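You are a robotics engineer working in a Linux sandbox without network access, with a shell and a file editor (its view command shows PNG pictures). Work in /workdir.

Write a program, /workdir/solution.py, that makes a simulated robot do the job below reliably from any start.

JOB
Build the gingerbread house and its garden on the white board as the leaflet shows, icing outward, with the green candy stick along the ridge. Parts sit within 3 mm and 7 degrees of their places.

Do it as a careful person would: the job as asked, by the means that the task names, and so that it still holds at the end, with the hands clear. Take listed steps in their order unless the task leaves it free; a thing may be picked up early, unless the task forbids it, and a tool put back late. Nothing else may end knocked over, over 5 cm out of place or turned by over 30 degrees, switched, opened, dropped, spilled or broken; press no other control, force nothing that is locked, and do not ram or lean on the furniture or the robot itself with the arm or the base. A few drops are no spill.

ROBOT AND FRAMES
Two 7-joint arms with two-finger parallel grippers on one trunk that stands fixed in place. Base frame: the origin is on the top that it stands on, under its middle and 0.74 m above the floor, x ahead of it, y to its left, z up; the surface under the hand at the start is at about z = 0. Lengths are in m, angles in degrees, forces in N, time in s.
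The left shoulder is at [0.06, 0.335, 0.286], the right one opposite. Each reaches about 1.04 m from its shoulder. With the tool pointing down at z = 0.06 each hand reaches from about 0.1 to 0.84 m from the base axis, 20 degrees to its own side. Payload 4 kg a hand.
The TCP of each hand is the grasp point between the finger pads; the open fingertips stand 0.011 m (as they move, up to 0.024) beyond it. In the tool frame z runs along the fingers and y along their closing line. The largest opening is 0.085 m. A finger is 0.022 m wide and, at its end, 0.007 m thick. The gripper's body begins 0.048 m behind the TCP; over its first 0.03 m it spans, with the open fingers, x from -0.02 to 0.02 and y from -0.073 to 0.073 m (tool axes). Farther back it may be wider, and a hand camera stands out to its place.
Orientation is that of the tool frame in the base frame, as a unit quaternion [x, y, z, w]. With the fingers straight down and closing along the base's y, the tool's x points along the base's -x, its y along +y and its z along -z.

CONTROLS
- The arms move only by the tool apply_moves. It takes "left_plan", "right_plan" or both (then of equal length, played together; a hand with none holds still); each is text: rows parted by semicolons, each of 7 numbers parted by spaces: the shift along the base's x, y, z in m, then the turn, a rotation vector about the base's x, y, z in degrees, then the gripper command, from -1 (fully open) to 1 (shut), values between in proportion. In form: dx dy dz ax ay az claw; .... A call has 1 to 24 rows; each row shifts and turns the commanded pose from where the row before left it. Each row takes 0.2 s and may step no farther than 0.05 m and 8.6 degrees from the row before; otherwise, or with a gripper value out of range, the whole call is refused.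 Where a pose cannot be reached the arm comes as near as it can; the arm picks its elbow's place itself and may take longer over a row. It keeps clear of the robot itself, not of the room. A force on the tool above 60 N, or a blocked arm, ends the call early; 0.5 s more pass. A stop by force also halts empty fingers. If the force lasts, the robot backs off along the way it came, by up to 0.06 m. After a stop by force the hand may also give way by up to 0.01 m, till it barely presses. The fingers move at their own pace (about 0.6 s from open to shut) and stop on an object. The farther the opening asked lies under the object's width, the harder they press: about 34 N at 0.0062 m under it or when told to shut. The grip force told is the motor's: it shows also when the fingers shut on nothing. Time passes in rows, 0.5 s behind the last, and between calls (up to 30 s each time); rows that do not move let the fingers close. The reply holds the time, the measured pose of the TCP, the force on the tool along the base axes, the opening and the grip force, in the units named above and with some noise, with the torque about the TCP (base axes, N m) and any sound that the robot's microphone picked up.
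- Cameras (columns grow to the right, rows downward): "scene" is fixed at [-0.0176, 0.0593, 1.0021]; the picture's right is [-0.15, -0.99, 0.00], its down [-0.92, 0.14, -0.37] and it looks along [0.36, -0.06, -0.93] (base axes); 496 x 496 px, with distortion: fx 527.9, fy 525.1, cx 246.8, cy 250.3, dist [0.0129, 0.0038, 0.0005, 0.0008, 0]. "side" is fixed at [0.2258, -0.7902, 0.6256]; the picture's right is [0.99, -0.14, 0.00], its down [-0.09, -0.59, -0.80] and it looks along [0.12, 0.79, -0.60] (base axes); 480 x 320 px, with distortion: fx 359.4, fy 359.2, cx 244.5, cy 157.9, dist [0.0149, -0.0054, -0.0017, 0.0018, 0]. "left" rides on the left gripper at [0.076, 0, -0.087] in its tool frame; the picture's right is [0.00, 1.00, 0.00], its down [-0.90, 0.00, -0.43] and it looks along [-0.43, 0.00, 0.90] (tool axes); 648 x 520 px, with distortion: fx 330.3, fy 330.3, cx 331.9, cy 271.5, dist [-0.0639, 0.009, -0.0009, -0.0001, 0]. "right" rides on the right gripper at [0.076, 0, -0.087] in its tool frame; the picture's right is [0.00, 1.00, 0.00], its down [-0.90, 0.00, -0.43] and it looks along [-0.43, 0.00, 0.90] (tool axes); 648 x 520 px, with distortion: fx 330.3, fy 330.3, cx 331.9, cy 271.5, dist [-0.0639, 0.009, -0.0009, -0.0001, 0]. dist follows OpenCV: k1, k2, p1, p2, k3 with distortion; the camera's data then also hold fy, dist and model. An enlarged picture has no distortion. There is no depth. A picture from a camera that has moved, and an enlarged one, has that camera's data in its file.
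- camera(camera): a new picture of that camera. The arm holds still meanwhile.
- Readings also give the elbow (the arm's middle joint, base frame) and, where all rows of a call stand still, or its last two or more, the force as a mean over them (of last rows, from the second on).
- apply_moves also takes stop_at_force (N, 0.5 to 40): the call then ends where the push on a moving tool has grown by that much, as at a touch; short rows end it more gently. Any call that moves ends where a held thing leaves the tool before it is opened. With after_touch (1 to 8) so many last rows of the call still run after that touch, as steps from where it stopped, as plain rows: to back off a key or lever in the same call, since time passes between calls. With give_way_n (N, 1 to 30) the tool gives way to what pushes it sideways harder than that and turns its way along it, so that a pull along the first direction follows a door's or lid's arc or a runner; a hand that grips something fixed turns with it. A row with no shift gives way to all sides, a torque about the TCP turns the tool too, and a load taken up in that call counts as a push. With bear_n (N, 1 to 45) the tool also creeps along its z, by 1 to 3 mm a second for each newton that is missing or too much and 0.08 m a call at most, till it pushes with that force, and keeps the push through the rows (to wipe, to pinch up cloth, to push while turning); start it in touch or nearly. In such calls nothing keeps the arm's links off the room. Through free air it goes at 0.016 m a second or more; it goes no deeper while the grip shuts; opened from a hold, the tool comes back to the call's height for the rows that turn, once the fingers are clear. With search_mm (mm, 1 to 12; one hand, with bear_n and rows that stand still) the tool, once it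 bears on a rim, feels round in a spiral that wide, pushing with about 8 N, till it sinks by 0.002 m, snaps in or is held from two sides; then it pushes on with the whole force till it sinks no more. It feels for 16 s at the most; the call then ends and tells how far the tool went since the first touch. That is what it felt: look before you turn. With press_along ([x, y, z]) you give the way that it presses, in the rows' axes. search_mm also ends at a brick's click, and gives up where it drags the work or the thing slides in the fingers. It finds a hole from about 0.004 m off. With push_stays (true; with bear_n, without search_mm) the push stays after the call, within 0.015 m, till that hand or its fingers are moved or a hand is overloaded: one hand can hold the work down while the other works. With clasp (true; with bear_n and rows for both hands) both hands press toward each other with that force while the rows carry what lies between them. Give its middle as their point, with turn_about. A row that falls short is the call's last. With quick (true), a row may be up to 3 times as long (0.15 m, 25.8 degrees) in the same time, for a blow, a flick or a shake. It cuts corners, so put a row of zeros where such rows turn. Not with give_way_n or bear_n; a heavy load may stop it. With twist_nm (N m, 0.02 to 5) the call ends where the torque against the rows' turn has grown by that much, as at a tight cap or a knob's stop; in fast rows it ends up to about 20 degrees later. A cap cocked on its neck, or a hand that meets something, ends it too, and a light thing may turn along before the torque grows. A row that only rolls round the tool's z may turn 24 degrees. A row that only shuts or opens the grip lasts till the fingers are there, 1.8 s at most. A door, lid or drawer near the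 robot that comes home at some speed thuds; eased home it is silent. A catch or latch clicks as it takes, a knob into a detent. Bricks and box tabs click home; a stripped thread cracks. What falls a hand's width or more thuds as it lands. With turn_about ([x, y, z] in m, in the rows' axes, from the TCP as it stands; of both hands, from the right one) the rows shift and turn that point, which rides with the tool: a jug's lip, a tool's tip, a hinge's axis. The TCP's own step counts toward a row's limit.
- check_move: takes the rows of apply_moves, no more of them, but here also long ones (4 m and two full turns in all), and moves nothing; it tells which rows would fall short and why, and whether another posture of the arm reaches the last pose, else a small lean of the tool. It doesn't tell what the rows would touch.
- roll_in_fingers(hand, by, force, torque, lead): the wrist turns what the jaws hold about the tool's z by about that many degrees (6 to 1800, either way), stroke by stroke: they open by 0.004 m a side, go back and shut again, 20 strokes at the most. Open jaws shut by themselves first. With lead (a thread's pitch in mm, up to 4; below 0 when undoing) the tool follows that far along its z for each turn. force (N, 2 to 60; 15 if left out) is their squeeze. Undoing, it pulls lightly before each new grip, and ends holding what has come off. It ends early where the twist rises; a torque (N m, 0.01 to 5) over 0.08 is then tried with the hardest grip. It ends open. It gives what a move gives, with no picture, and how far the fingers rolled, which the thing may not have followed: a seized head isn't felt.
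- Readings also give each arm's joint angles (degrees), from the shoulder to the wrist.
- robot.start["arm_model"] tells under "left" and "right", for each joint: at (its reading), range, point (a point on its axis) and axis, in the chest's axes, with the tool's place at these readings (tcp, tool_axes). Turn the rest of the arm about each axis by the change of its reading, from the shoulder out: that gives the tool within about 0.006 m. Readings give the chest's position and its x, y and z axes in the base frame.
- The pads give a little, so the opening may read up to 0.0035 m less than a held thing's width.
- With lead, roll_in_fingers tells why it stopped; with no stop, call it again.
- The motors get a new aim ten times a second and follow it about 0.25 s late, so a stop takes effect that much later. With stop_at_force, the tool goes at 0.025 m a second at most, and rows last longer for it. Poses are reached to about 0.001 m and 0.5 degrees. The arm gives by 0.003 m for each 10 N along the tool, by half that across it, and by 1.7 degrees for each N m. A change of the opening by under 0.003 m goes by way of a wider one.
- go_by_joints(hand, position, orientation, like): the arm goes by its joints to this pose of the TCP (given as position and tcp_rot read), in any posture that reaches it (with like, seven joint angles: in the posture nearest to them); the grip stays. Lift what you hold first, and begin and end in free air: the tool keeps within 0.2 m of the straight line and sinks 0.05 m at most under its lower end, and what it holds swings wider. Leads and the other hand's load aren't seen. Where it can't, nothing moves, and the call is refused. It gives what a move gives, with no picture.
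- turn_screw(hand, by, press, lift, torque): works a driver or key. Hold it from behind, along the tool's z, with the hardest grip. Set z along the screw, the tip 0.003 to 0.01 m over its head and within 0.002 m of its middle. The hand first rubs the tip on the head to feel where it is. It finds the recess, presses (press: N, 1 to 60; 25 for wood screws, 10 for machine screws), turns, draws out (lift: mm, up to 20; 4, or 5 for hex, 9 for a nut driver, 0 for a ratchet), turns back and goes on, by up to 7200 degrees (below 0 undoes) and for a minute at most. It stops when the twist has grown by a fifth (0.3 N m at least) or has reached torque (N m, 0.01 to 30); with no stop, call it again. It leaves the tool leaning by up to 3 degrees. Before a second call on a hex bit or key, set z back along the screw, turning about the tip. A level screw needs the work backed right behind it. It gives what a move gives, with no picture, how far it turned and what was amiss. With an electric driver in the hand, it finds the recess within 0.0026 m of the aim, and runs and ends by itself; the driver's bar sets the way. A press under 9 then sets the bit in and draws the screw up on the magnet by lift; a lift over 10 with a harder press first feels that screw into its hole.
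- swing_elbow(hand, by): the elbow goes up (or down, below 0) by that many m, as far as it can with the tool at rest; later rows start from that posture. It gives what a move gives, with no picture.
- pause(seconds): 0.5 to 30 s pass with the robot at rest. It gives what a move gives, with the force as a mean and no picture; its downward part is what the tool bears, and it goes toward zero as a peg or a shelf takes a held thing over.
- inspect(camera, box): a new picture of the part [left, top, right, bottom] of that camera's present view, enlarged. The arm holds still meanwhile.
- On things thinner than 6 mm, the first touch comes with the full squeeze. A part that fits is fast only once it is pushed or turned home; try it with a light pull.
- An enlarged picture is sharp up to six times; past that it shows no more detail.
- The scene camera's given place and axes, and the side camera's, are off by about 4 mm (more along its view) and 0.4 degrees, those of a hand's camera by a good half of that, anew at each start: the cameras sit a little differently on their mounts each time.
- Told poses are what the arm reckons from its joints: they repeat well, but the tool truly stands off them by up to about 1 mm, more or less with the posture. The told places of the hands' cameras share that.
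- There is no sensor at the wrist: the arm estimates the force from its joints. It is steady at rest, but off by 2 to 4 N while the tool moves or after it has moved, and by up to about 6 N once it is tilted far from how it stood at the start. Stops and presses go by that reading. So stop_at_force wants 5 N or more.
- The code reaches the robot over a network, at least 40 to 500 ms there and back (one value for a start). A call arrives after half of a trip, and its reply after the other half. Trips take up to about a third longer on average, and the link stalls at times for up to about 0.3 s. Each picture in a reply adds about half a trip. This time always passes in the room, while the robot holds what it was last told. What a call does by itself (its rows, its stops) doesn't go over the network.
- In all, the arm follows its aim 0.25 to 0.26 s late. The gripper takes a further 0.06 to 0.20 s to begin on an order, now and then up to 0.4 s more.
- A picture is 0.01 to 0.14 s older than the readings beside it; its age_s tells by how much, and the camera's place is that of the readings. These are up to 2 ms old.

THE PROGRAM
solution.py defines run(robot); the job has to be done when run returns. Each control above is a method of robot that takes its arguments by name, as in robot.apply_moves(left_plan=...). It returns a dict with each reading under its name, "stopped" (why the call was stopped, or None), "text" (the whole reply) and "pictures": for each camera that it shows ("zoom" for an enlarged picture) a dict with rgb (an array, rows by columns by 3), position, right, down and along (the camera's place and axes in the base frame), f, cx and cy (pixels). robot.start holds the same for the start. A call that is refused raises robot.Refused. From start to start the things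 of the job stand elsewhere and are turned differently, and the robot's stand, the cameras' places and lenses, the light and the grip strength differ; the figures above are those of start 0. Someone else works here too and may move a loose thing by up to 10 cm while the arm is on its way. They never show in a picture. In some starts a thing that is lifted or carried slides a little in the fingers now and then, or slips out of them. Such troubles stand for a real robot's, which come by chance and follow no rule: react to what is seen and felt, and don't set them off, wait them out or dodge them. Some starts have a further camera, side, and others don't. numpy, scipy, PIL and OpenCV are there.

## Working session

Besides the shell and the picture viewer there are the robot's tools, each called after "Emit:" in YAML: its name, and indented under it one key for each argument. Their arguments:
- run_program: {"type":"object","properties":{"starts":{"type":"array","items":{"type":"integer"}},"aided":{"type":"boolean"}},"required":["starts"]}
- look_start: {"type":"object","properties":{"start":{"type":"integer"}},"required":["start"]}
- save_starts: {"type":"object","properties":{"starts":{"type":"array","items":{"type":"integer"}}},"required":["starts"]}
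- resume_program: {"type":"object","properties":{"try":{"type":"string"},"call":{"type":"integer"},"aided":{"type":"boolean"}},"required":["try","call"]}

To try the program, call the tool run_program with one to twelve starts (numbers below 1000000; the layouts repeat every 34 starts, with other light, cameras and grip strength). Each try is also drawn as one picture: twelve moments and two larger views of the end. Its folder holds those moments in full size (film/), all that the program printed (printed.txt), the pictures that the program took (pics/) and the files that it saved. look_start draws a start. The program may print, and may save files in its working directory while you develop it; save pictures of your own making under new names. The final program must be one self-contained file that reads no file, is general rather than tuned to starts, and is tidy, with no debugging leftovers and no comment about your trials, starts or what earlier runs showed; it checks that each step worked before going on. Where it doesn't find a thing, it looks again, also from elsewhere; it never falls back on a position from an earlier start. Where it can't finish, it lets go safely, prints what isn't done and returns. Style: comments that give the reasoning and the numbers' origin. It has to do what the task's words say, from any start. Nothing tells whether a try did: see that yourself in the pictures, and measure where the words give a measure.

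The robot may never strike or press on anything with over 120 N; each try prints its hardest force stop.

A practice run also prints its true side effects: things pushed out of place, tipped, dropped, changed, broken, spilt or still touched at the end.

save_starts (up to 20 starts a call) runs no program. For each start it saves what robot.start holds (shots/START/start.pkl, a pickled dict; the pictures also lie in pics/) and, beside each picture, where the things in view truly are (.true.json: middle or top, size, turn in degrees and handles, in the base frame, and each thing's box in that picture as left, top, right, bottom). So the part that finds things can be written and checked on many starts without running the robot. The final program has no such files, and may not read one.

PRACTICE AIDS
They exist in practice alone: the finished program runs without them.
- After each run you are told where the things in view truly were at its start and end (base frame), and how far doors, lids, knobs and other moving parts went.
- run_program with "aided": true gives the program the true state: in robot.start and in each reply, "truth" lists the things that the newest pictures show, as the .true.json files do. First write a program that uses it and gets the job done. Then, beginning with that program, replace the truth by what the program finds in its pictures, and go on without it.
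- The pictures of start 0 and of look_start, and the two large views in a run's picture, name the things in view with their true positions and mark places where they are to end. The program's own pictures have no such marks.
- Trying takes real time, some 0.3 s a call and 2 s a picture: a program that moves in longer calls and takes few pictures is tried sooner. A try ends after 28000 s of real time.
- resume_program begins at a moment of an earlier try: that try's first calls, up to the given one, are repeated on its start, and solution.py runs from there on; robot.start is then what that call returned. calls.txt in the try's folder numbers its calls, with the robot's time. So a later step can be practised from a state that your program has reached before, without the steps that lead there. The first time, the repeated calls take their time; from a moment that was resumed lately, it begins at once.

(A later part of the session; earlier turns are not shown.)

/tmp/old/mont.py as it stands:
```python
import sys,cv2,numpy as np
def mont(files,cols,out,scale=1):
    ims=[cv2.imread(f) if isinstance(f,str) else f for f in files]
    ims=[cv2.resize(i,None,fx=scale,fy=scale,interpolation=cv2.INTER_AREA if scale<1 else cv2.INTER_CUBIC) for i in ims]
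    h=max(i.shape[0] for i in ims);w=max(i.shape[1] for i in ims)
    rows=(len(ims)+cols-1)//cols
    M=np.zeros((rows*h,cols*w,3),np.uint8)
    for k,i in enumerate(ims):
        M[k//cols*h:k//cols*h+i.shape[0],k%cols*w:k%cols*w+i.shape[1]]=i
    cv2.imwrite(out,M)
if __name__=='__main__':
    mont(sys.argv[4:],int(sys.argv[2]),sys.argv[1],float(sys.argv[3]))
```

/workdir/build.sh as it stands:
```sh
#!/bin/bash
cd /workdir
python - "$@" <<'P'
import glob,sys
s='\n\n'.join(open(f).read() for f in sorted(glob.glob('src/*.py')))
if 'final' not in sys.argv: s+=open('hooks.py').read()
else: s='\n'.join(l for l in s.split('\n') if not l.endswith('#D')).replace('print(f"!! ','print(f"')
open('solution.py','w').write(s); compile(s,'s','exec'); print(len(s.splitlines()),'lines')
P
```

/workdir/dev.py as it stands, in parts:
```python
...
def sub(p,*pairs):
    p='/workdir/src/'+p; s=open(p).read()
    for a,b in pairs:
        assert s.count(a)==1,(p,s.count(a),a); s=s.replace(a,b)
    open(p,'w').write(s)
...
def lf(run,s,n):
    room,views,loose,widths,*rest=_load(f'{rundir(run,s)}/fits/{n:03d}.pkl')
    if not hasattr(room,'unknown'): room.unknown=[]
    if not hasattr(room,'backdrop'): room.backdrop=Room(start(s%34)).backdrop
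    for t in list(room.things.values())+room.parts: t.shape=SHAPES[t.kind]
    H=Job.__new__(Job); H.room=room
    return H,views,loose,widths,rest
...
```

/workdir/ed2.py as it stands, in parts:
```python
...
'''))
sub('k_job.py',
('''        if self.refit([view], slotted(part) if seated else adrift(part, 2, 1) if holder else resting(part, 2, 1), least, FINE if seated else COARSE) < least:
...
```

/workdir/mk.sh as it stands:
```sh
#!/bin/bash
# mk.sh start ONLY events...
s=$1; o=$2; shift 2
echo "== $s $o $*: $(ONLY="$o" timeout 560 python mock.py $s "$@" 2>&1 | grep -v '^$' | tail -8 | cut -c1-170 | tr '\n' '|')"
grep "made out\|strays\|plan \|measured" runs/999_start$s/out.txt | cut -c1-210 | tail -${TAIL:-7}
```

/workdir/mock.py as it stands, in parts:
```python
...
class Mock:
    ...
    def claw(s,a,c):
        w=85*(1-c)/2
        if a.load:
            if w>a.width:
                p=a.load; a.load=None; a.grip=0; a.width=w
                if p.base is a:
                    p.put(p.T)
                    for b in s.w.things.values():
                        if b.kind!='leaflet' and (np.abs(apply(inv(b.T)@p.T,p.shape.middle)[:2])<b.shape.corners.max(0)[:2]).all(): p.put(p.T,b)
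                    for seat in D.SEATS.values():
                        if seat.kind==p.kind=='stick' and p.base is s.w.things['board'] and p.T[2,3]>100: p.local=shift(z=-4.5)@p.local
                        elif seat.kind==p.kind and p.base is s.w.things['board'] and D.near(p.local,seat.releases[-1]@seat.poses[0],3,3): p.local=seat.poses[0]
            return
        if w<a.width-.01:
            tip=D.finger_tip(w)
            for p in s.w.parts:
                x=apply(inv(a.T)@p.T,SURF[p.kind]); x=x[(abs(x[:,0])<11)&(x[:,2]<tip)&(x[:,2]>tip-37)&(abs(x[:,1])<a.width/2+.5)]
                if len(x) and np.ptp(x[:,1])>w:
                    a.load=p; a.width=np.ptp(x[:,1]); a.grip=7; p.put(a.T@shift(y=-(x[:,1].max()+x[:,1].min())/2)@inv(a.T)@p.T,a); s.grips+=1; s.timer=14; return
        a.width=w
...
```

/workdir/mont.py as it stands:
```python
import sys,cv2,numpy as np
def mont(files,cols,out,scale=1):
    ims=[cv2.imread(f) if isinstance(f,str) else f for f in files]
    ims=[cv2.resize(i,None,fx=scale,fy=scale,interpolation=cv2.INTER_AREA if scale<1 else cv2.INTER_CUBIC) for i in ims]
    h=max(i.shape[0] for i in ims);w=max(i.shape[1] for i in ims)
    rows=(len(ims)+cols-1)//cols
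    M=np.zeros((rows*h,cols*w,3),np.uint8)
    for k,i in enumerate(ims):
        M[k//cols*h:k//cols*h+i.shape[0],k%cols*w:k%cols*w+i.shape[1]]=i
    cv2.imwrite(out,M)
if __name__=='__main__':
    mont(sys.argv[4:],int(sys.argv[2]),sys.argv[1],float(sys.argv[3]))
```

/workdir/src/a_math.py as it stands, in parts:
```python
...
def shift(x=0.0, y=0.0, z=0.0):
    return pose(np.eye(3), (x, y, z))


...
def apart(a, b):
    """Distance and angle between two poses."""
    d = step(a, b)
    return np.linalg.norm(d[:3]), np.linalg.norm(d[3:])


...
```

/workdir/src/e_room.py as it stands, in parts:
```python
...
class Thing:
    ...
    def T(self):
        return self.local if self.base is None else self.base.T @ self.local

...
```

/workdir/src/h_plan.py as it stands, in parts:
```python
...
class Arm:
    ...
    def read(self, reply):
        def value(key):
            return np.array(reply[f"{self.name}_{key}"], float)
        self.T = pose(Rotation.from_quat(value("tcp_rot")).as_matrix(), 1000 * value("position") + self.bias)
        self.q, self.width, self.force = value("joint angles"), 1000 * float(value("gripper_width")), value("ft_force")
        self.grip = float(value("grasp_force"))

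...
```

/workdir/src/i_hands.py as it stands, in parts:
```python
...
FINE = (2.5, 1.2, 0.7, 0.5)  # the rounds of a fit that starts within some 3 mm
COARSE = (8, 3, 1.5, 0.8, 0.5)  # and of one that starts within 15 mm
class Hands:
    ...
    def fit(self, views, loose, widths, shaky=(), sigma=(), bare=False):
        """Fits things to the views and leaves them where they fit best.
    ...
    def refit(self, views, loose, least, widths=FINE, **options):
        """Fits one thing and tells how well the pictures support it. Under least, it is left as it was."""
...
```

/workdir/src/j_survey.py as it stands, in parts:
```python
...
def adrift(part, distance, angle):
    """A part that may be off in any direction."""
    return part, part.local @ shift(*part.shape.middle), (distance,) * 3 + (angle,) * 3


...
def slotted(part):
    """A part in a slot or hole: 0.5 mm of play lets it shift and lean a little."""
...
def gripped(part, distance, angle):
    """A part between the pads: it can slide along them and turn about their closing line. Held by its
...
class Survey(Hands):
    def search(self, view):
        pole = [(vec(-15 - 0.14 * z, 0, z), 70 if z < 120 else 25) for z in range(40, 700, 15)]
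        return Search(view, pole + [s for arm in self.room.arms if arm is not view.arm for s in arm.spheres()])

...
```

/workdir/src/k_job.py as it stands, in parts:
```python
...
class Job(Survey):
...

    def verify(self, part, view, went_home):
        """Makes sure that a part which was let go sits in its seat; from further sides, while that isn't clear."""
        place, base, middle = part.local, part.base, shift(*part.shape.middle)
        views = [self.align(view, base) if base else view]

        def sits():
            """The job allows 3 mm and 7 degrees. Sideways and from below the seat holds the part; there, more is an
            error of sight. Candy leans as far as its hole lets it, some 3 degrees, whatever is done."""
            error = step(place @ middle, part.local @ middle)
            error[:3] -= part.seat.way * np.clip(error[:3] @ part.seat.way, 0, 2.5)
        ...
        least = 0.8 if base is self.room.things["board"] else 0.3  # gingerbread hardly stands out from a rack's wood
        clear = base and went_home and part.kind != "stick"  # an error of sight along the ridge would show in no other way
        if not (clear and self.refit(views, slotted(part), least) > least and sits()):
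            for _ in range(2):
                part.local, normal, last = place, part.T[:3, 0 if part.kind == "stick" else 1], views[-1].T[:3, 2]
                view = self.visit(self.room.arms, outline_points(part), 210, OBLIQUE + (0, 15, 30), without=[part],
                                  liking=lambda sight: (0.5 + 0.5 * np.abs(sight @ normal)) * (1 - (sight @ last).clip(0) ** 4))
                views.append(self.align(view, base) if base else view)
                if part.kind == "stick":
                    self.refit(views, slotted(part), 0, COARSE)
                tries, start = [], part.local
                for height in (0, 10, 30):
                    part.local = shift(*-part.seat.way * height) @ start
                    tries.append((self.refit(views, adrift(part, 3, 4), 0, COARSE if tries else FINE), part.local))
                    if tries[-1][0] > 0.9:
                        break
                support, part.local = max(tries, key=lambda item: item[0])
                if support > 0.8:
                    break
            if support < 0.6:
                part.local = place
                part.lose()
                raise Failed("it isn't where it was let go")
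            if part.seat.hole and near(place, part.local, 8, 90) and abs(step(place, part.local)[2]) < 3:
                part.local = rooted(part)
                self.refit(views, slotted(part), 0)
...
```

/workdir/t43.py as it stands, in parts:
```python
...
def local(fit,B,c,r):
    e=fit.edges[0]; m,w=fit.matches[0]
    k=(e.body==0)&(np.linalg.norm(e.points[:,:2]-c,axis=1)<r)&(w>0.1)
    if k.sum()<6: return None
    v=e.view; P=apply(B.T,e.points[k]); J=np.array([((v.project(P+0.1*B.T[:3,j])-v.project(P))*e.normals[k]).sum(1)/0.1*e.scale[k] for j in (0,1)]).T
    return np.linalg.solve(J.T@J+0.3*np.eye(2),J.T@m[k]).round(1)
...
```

```bash
cd /workdir; export OMP_NUM_THREADS=1; python - <<'E'
from dev import sub
sub('k_job.py',('''                if part.kind == "stick":
                    self.refit(views, slotted(part), 0, COARSE)
                tries, start = [], part.local
                for height in (0, 10, 30):
                    part.local = shift(*-part.seat.way * height) @ start
                    tries.append((self.refit(views, adrift(part, 3, 4), 0, COARSE if tries else FINE), part.local))
                    if tries[-1][0] > 0.9:
                        break
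                support, part.local = max(tries, key=lambda item: item[0])
''','''                support, part.local = self.pose_near(part, views, place)
'''),('''    def verify(self, part, view, went_home):
''','''    def pose_near(self, part, views, place):
        """The best supported pose of a part that was let go, with that support: at its place, or stuck on the way there."""
        tries = []
        for along in (0, 8, -8, 16, -16) if part.kind == "stick" and not part.seat.hole else ():
            part.local = place @ shift(z=along)
            tries.append((self.refit(views, slotted(part), 0, (4,) + FINE) + 0.02 * (along == 0), part.local))
        for height in (0, 10, 30):
            if not any(support > 0.9 for support, _ in tries):
                part.local = shift(*-part.seat.way * height) @ place
                tries.append((self.refit(views, adrift(part, 3, 4), 0, COARSE if height else FINE), part.local))
        return max(tries, key=lambda item: item[0])

    def verify(self, part, view, went_home):
'''))
s=open('mock.py').read()
s=s.replace("p.local=shift(z=-4.5)@p.local","T=min(D.RIDGE,key=lambda T:D.apart(T,p.local)[1]); p.local=T@shift(z=(inv(T)@p.local@shift(z=65))[2,3]-65)")
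open('mock.py','w').write(s)
E
./build.sh; (./mk.sh 14 "stick,wall,gable,roof" > o1.txt &  ./mk.sh 4 "stick,wall,gable,roof" slide:7 > o2.txt; wait); cat o1.txt o2.txt; for s in 14 4; do sed -n '/plan candy/,$p' runs/999_start$s/out.txt | cut -c1-130; done
```

```text
2816 lines
== 14 stick,wall,gable,roof : mock: collision right -6.6 at 261|219 the house and its garden are built|mock 14 clock 359 bad []|
  52   100 f20 plan right wall 1.5 [('leave', 'right', 'right wall')] 6.6 [-0.26  0.   -0.97] [24.  0. 40.]
  73   129 f29 plan window gable 0.6 [('leave', 'right', 'window gable')] 6.6 [ 0.  0. -1.] [ 0.  0. 76.]
  95   165 f37 plan door gable 0.5 [('leave', 'right', 'door gable')] 6.6 [ 0.  0. -1.] [ 0.  0. 76.]
 116   198 f45 plan left roof 0.9 [('leave', 'right', 'left roof')] 6.6 [-0.26  0.   -0.97] [-2.  0. 67.]
 137   228 f54 plan right roof 3.4 [('leave', 'right', 'right roof')] 6.6 [ 0.  0. -1.] [ 0.  0. 67.]
 159   262 f63 plan candy stick 1.5 [('leave', 'left', 'candy stick')] 11 [-0.71  0.   -0.71] [ 3.  0. 81.]
 187   313 f76 plan candy stick 5.1 [('leave', 'left', 'candy stick')] 11 [-0.71  0.   -0.71] [ 5.  0. 83.]
== 4 stick,wall,gable,roof slide:7: mock: collision right -6.9 at 254|218 the house and its garden are built|mock 4 clock 351 bad []|
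  51    93 f20 plan right wall 0.7 [('leave', 'right', 'right wall')] 6.6 [ 0.  0. -1.] [ 0.  0. 40.]
  76   138 f29 plan window gable 0.6 [('leave', 'right', 'window gable')] 6.6 [ 0.  0. -1.] [ 0.  0. 76.]
  97   171 f37 plan door gable 0.3 [('leave', 'right', 'door gable')] 6.6 [ 0.  0. -1.] [ 0.  0. 76.]
 117   199 f45 plan right roof 0.5 [('leave', 'right', 'right roof')] 6.6 [ 0.  0. -1.] [ 0.  0. 67.]
 138   227 f54 plan left roof 3.2 [('leave', 'right', 'left roof')] 6.6 [ 0.  0. -1.] [ 0.  0. 67.]
 158   255 f63 plan candy stick 1.5 [('leave', 'right', 'candy stick')] 11 [-0.82  0.   -0.57] [ 2.  0. 79.]
 182   293 f76 plan candy stick 6.8 [('leave', 'right', 'candy stick')] 11 [-0.94  0.   -0.34] [ 2.  0. 79.]
 159   262 f63 plan candy stick 1.5 [('leave', 'left', 'candy stick')] 11 [-0.71  0.   -0.71] [ 3.  0. 81.]
 168   286 f64   refit small rack 1.0 595 [ 1.  -0.2 -1.4 -0.   0.2 -0.1]
 168   286 f65   refit small rack 1.0 597 [ 0. -0.  0. -0.  0.  0.]
 168   286 f66   refit stick 1.0 227 [-0.1 -0.   0.  -0.9 -1.6  0. ]
 170   290 f66  at [0. 0. 0. 0. 0. 0.]
 171   291 f66  grip 11.0 5.0 10.9 7.0
 172   293 f66 FORCED FAULT stick
 176   301 f67   refit board 1.0 484 [-0.8  0.4  0.   0.2  0.3  0.2]
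 176   301 f68  held 0.97 195 1.0 0.5 False
 179   304 f68   line [0 0 0] [ 0.  0. -0.]
 181   306 f68  in -1.0 [-0. -0.  1.  0. -0.  0.]
 181   306 f69  held 1.0 213 1.0 0.3 False
 184   309 f70   refit board 1.0 581 [-0.2  0.   0.1 -0.   0.1  0.1]
 187   313 f71   refit board 1.0 710 [-0.1  0.1  0.3 -0.3  0.1 -0.4]
 187   313 f72   refit stick 1.0 549 [-0.1  3.9  0.4  0.1 -0.   0. ]
 187   313 f73   refit stick 1.0 549 [-0.1 11.8  0.4  0.1 -0.   0. ]
 187   313 f74   refit stick 1.0 549 [-0.1 -4.1  0.4  0.  -0.   0. ]
 187   313 f75   refit stick 0.76 543 [-0.1  3.1  1.5  0.5 -0.  -0. ]
 187   313 f76   refit stick 0.84 549 [-0.1 -2.7  0.6 -0.4 -0.   0. ]
 187   313 f76  verify 2 [-0.1  3.9  0.3  0.1  0.   0. ]
 187   313 f76 plan candy stick 5.1 [('leave', 'left', 'candy stick')] 11 [-0.71  0.   -0.71] [ 5.  0. 83.]
 191   318 f77   refit board 1.0 588 [-0.2 -0.   0.   0.   0.1  0. ]
 191   318 f78   refit stick 1.0 295 [ 0.  -0.2  0.4  0.   0.  -0.1]
 193   322 f78  at [ 0. -0.  0.  0. -0. -0.]
 194   323 f78  grip 11.0 5.0 10.7 7.0
 198   326 f79   refit board 1.0 484 [ 0.2 -0.1  0.   0.  -0.   0. ]
 198   326 f80  held 0.9 211 1.0 0.1 False
 201   330 f80   line [0 0 0] [-0.  0.  0.]
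 203   331 f80  in -1.0 [-0. -0.  1.  0. -0.  0.]
 203   331 f81  held 1.0 208 1.0 0.8 False
 206   334 f82   refit board 1.0 582 [-0.3  0.   0.  -0.1  0.  -0. ]
 209   338 f83   refit board 1.0 707 [-0.   0.2  0.2 -0.3  0.  -0.4]
 209   338 f84   refit stick 1.0 542 [-0.1  0.2  0.4  0.  -0.  -0. ]
 209   338 f85   refit stick 1.0 547 [-0.1  8.1  0.5  0.1 -0.  -0. ]
 209   338 f86   refit stick 1.0 541 [-0.1 -7.7  0.4  0.  -0.  -0. ]
 209   338 f87   refit stick 0.88 543 [-0.1 11.8  1.6  1.5 -0.  -0.1]
 209   338 f88   refit stick 0.85 539 [-0.1 -2.6  0.8 -0.3 -0.   0. ]
 209   338 f88  verify 2 [-0.1  0.2  0.4  0.   0.  -0. ]
 213   347 f89   refit board 1.0 1089 [ 0.9 -1.2  0.3 -0.5 -0.4 -0.4]
 213   347 f90 review [('wall', (0.0), 0), ('wall', (1.0), 41), ('door g', (0.0), 0), ('window', (0.0), 0), ('roof', (1.0), 212), 
 216   351 f91   refit board 1.0 1055 [ 0.7  1.  -0.1  0.3  0.1  0. ]
 216   351 f92 review [('wall', (1.0), 45), ('wall', (1.0), 4), ('door g', (0.0), 0), ('window', (0.0), 0), ('roof', (1.0), 443), 
 219   359 f92 the house and its garden are built
 219   359 f92 real 39 cpu 39
 158   255 f63 plan candy stick 1.5 [('leave', 'right', 'candy stick')] 11 [-0.82  0.   -0.57] [ 2.  0. 79.]
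 163   266 f64   refit small rack 1.0 574 [ 1.3 -1.1 -1.3 -0.1  0.1  0.1]
 163   266 f65   refit small rack 1.0 579 [ 0.1  0.1  0.  -0.1 -0.   0. ]
 163   266 f66   refit stick 1.0 233 [-0.1  0.1 -0.1 -2.3 -1.3  0. ]
 165   270 f66  at [-0.  0.  0.  0.  0.  0.]
 166   271 f66  grip 11.0 5.0 10.6 7.0
 171   281 f67   refit board 1.0 931 [ 0.2  0.   0.5 -0.2  0.2 -0.1]
 171   281 f68  held 0.88 215 1.7 5.1 False
 174   285 f68   line [0 0 0] [ 0. -0. -0.]
 176   286 f68  in -1.0 [-0. -0.  1. -0.  0.  0.]
 176   286 f69  held 0.92 215 1.7 5.2 False
 179   289 f70   refit board 1.0 911 [ 0.1 -0.   0.1  0.2  0.1 -0. ]
 182   293 f71   refit board 1.0 721 [-0.1 -0.2  0.1 -0.  -0.2  0.1]
 182   293 f72   refit stick 0.99 546 [ 0.2 -7.3  0.5 -0.1  0.   0. ]
 182   293 f73   refit stick 0.86 542 [ 0.1 -6.6  1.  -0.2  0.  -0. ]
 182   293 f74   refit stick 0.99 546 [ 0.2  0.6  0.5 -0.1  0.   0. ]
 182   293 f75   refit stick 0.76 541 [ 0.1 -3.   0.7 -0.1  0.   0. ]
 182   293 f76   refit stick 0.99 546 [ 0.2  8.5  0.5 -0.1  0.   0. ]
 182   293 f76  verify 2 [ 0.1 -7.3  0.4 -0.1 -0.   0. ]
 182   293 f76 plan candy stick 6.8 [('leave', 'right', 'candy stick')] 11 [-0.94  0.   -0.34] [ 2.  0. 79.]
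 187   302 f77   refit board 1.0 880 [-0.5 -0.7  0.3 -0.1  0.1  0.1]
 187   302 f78   refit stick 1.0 240 [ 0.   0.6  0.   0.3 -0.  -0.1]
 189   306 f78  at [ 0. -0. -0.  0. -0. -0.]
 190   307 f78  grip 11.0 5.0 10.7 7.0
 194   310 f79   refit board 1.0 895 [-0.1  0.1 -0.2 -0.   0.   0. ]
 194   310 f80  held 1.0 148 0.8 0.4 False
 197   314 f80   line [0 0 0] [-0. -0. -0.]
 199   315 f80  in -1.0 [0. 0. 1. 0. 0. 0.]
 199   315 f81  held 1.0 149 0.8 0.4 False
 202   318 f82   refit board 1.0 878 [ 0.  -0.1  0.2  0.1 -0.1 -0.1]
 205   321 f83   refit board 1.0 910 [-0.5 -0.1  0.1  0.  -0.1 -0.1]
 205   321 f84   refit stick 1.0 558 [ 0.2 -0.3  0.5 -0.1  0.   0. ]
 205   321 f85   refit stick 1.0 558 [ 0.2 -8.2  0.5 -0.1  0.   0. ]
 205   321 f86   refit stick 1.0 558 [ 0.2  7.7  0.5 -0.1  0.   0. ]
 205   321 f87   refit stick 0.82 564 [ 0.2 -4.4  1.5 -0.4  0.   0. ]
 205   321 f88   refit stick 0.94 535 [ 0.2 14.1 -0.4  1.   0.   0. ]
 205   321 f88  verify 2 [ 0.2 -0.3  0.4 -0.1 -0.   0. ]
 208   323 f89   refit board 1.0 1067 [-0.6  0.2 -0.2 -0.  -0.1 -0.2]
 208   323 f90 review [('wall', (1.0), 42), ('wall', (1.0), 23), ('door g', (1.0), 34), ('window', (0.0), 0), ('roof', (1.0), 371)
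 215   341 f91   refit board 1.0 1073 [ 1.3  0.   0.2  0.2 -0.4  0.1]
 215   341 f92 review [('wall', (1.0), 24), ('wall', (1.0), 44), ('door g', (1.0), 18), ('window', (0.0), 0), ('roof', (1.0), 216)
 218   351 f92 the house and its garden are built
 218   351 f92 real 38 cpu 38
```

```bash
cd /workdir; export OMP_NUM_THREADS=1; cat > t111.py <<'E'
from dev import *
import glob,re,io,contextlib
for f in sorted(glob.glob('runs/0[34][0189]_*/out.txt'))[int(sys.argv[1])::2]:
    run,s=int(f[5:8]),int(re.search(r'start(\d+)',f).group(1))
    if run<38: continue
    L=open(f).read().splitlines()
    i0=[i for i,l in enumerate(L) if 'plan candy stick' in l]
    if not i0: continue
    ns=[(int(l.split()[2][1:]),l) for l in L[i0[0]:i0[0]+14] if ' held ' in l][:1]
    for n,l in ns:
        try: H,views,loose=lf(run,s,n)[:3]
        except Exception as e: continue
        part=loose[0][0]; b=part.local; r=[]
        if part.kind!='stick' or float(l.split()[5])<125: continue
        for along in (0,6,-6,12,-12):
            part.local=b@shift(z=along)
            sup,ln=H.fit(views,[gripped(part,1,2.5)],FINE).of[part]
            r.append('%.2f/%5.1f'%(sup,(inv(b)@part.local@shift(z=80))[2,3]-80))
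        sys.stdout.write(f'{run} {s} {l[15:44]} '+'  '.join(r)+'\n')
E
(python t111.py 0 > o1.txt 2>&1 & python t111.py 1 > o2.txt 2>&1; wait); cat o1.txt o2.txt
```

```text
38 107   held 0.94 212 1.5 1.8 False 0.94/ -1.0  0.92/  6.5  0.94/ -1.8  0.91/ 11.5  0.73/-14.7
38 122   held 0.99 197 0.8 0.4 False 0.99/  0.7  0.99/  4.9  0.94/ -3.4  0.96/ 13.9  0.75/-15.0
38 306   held 0.96 207 0.8 2.4 False 0.96/ -0.4  0.96/  5.4  0.93/ -4.7  0.91/ 13.3  0.82/-11.3
38 319   held 0.99 199 0.7 0.4 False 0.99/  0.6  0.98/  5.7  0.98/ -2.0  0.95/ 11.7  0.73/-15.4
39 107   held 0.97 213 1.6 1.1 False 0.97/ -1.3  0.90/  6.4  0.96/ -1.9  0.89/ 11.2  0.77/-12.5
39 358   held 0.98 209 1.7 0.9 False 0.99/ -1.4  0.96/  5.4  0.99/ -1.9  0.96/ 11.7  0.93/-14.1
40 386   held 0.96 218 0.5 1.0 False 0.96/  0.0  0.94/  5.9  0.97/ -1.5  0.89/ 10.8  0.73/-12.4
40 403   held 0.93 219 0.5 0.4 False 0.93/ -0.2  0.95/  5.3  0.93/ -3.9  0.93/ 11.8  0.69/-14.1
41 408   held 0.96 213 0.8 1.7 False 0.96/ -0.5  0.95/  5.0  0.93/ -4.7  0.93/ 13.1  0.80/-12.7
41 413   held 0.97 217 1.0 1.5 False 0.97/ -0.6  0.89/  6.6  0.81/ -6.8  0.89/ 11.3  0.82/-11.3
41 418  held 0.99 192 0.4 0.5 False 0.99/  0.5  0.99/  6.0  0.89/ -3.2  0.99/ 12.1  0.88/-13.4
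41 421   held 0.99 217 0.4 0.4 False 0.99/ -0.3  0.92/  6.4  0.94/ -4.6  0.94/ 12.0  0.78/-12.8
38 130   held 0.99 197 0.3 0.2 False 0.99/  0.2  0.99/  5.5  0.94/ -4.5  0.99/ 11.5  0.72/-13.7
38 310   held 0.99 204 1.1 0.5 False 0.99/  0.7  0.99/  5.7  0.95/ -4.0  0.98/ 11.6  0.76/-11.8
38 315   held 0.98 206 0.5 1.6 False 0.98/ -0.3  0.94/  5.2  0.94/ -4.4  0.89/ 11.5  0.76/-12.4
38 325   held 0.96 190 0.3 0.3 False 0.96/  0.3  0.94/  5.9  0.90/ -4.3  0.95/ 10.1  0.73/-13.0
38 333   held 0.94 207 2.5 1.4 False 0.94/ -2.1  0.93/  5.4  0.93/ -3.0  0.93/ 11.6  0.76/-10.8
40 380   held 0.99 197 1.0 1.8 False 0.99/  1.2  0.98/  5.7  0.91/ -5.5  0.98/ 12.2  0.85/ -9.6
40 392   held 0.99 218 1.0 1.0 False 0.99/ -0.8  0.92/  5.9  0.96/ -4.1  0.93/ 11.8  0.76/-14.8
40 397  held 0.99 195 0.8 0.2 False 0.99/  0.6  0.98/  5.8  0.93/ -3.5  0.99/ 12.0  0.72/-13.0
40 399   held 1.0 146 1.1 0.9 False 1.00/  0.5  1.00/  3.2  0.95/ -4.3  0.78/ 11.2  0.92/-10.1
41 412   held 0.98 212 1.4 0.3 False 0.98/  0.7  0.95/  5.6  0.97/ -4.0  0.98/ 11.5  0.75/-11.6
41 417  held 1.0 193 0.5 1.0 False 1.00/  0.4  0.99/  4.9  0.94/ -4.0  0.95/ 12.7  0.73/-12.2
```

```bash
cd /workdir; cp -r src bak/src_14; ./build.sh
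```

```text
2816 lines
```

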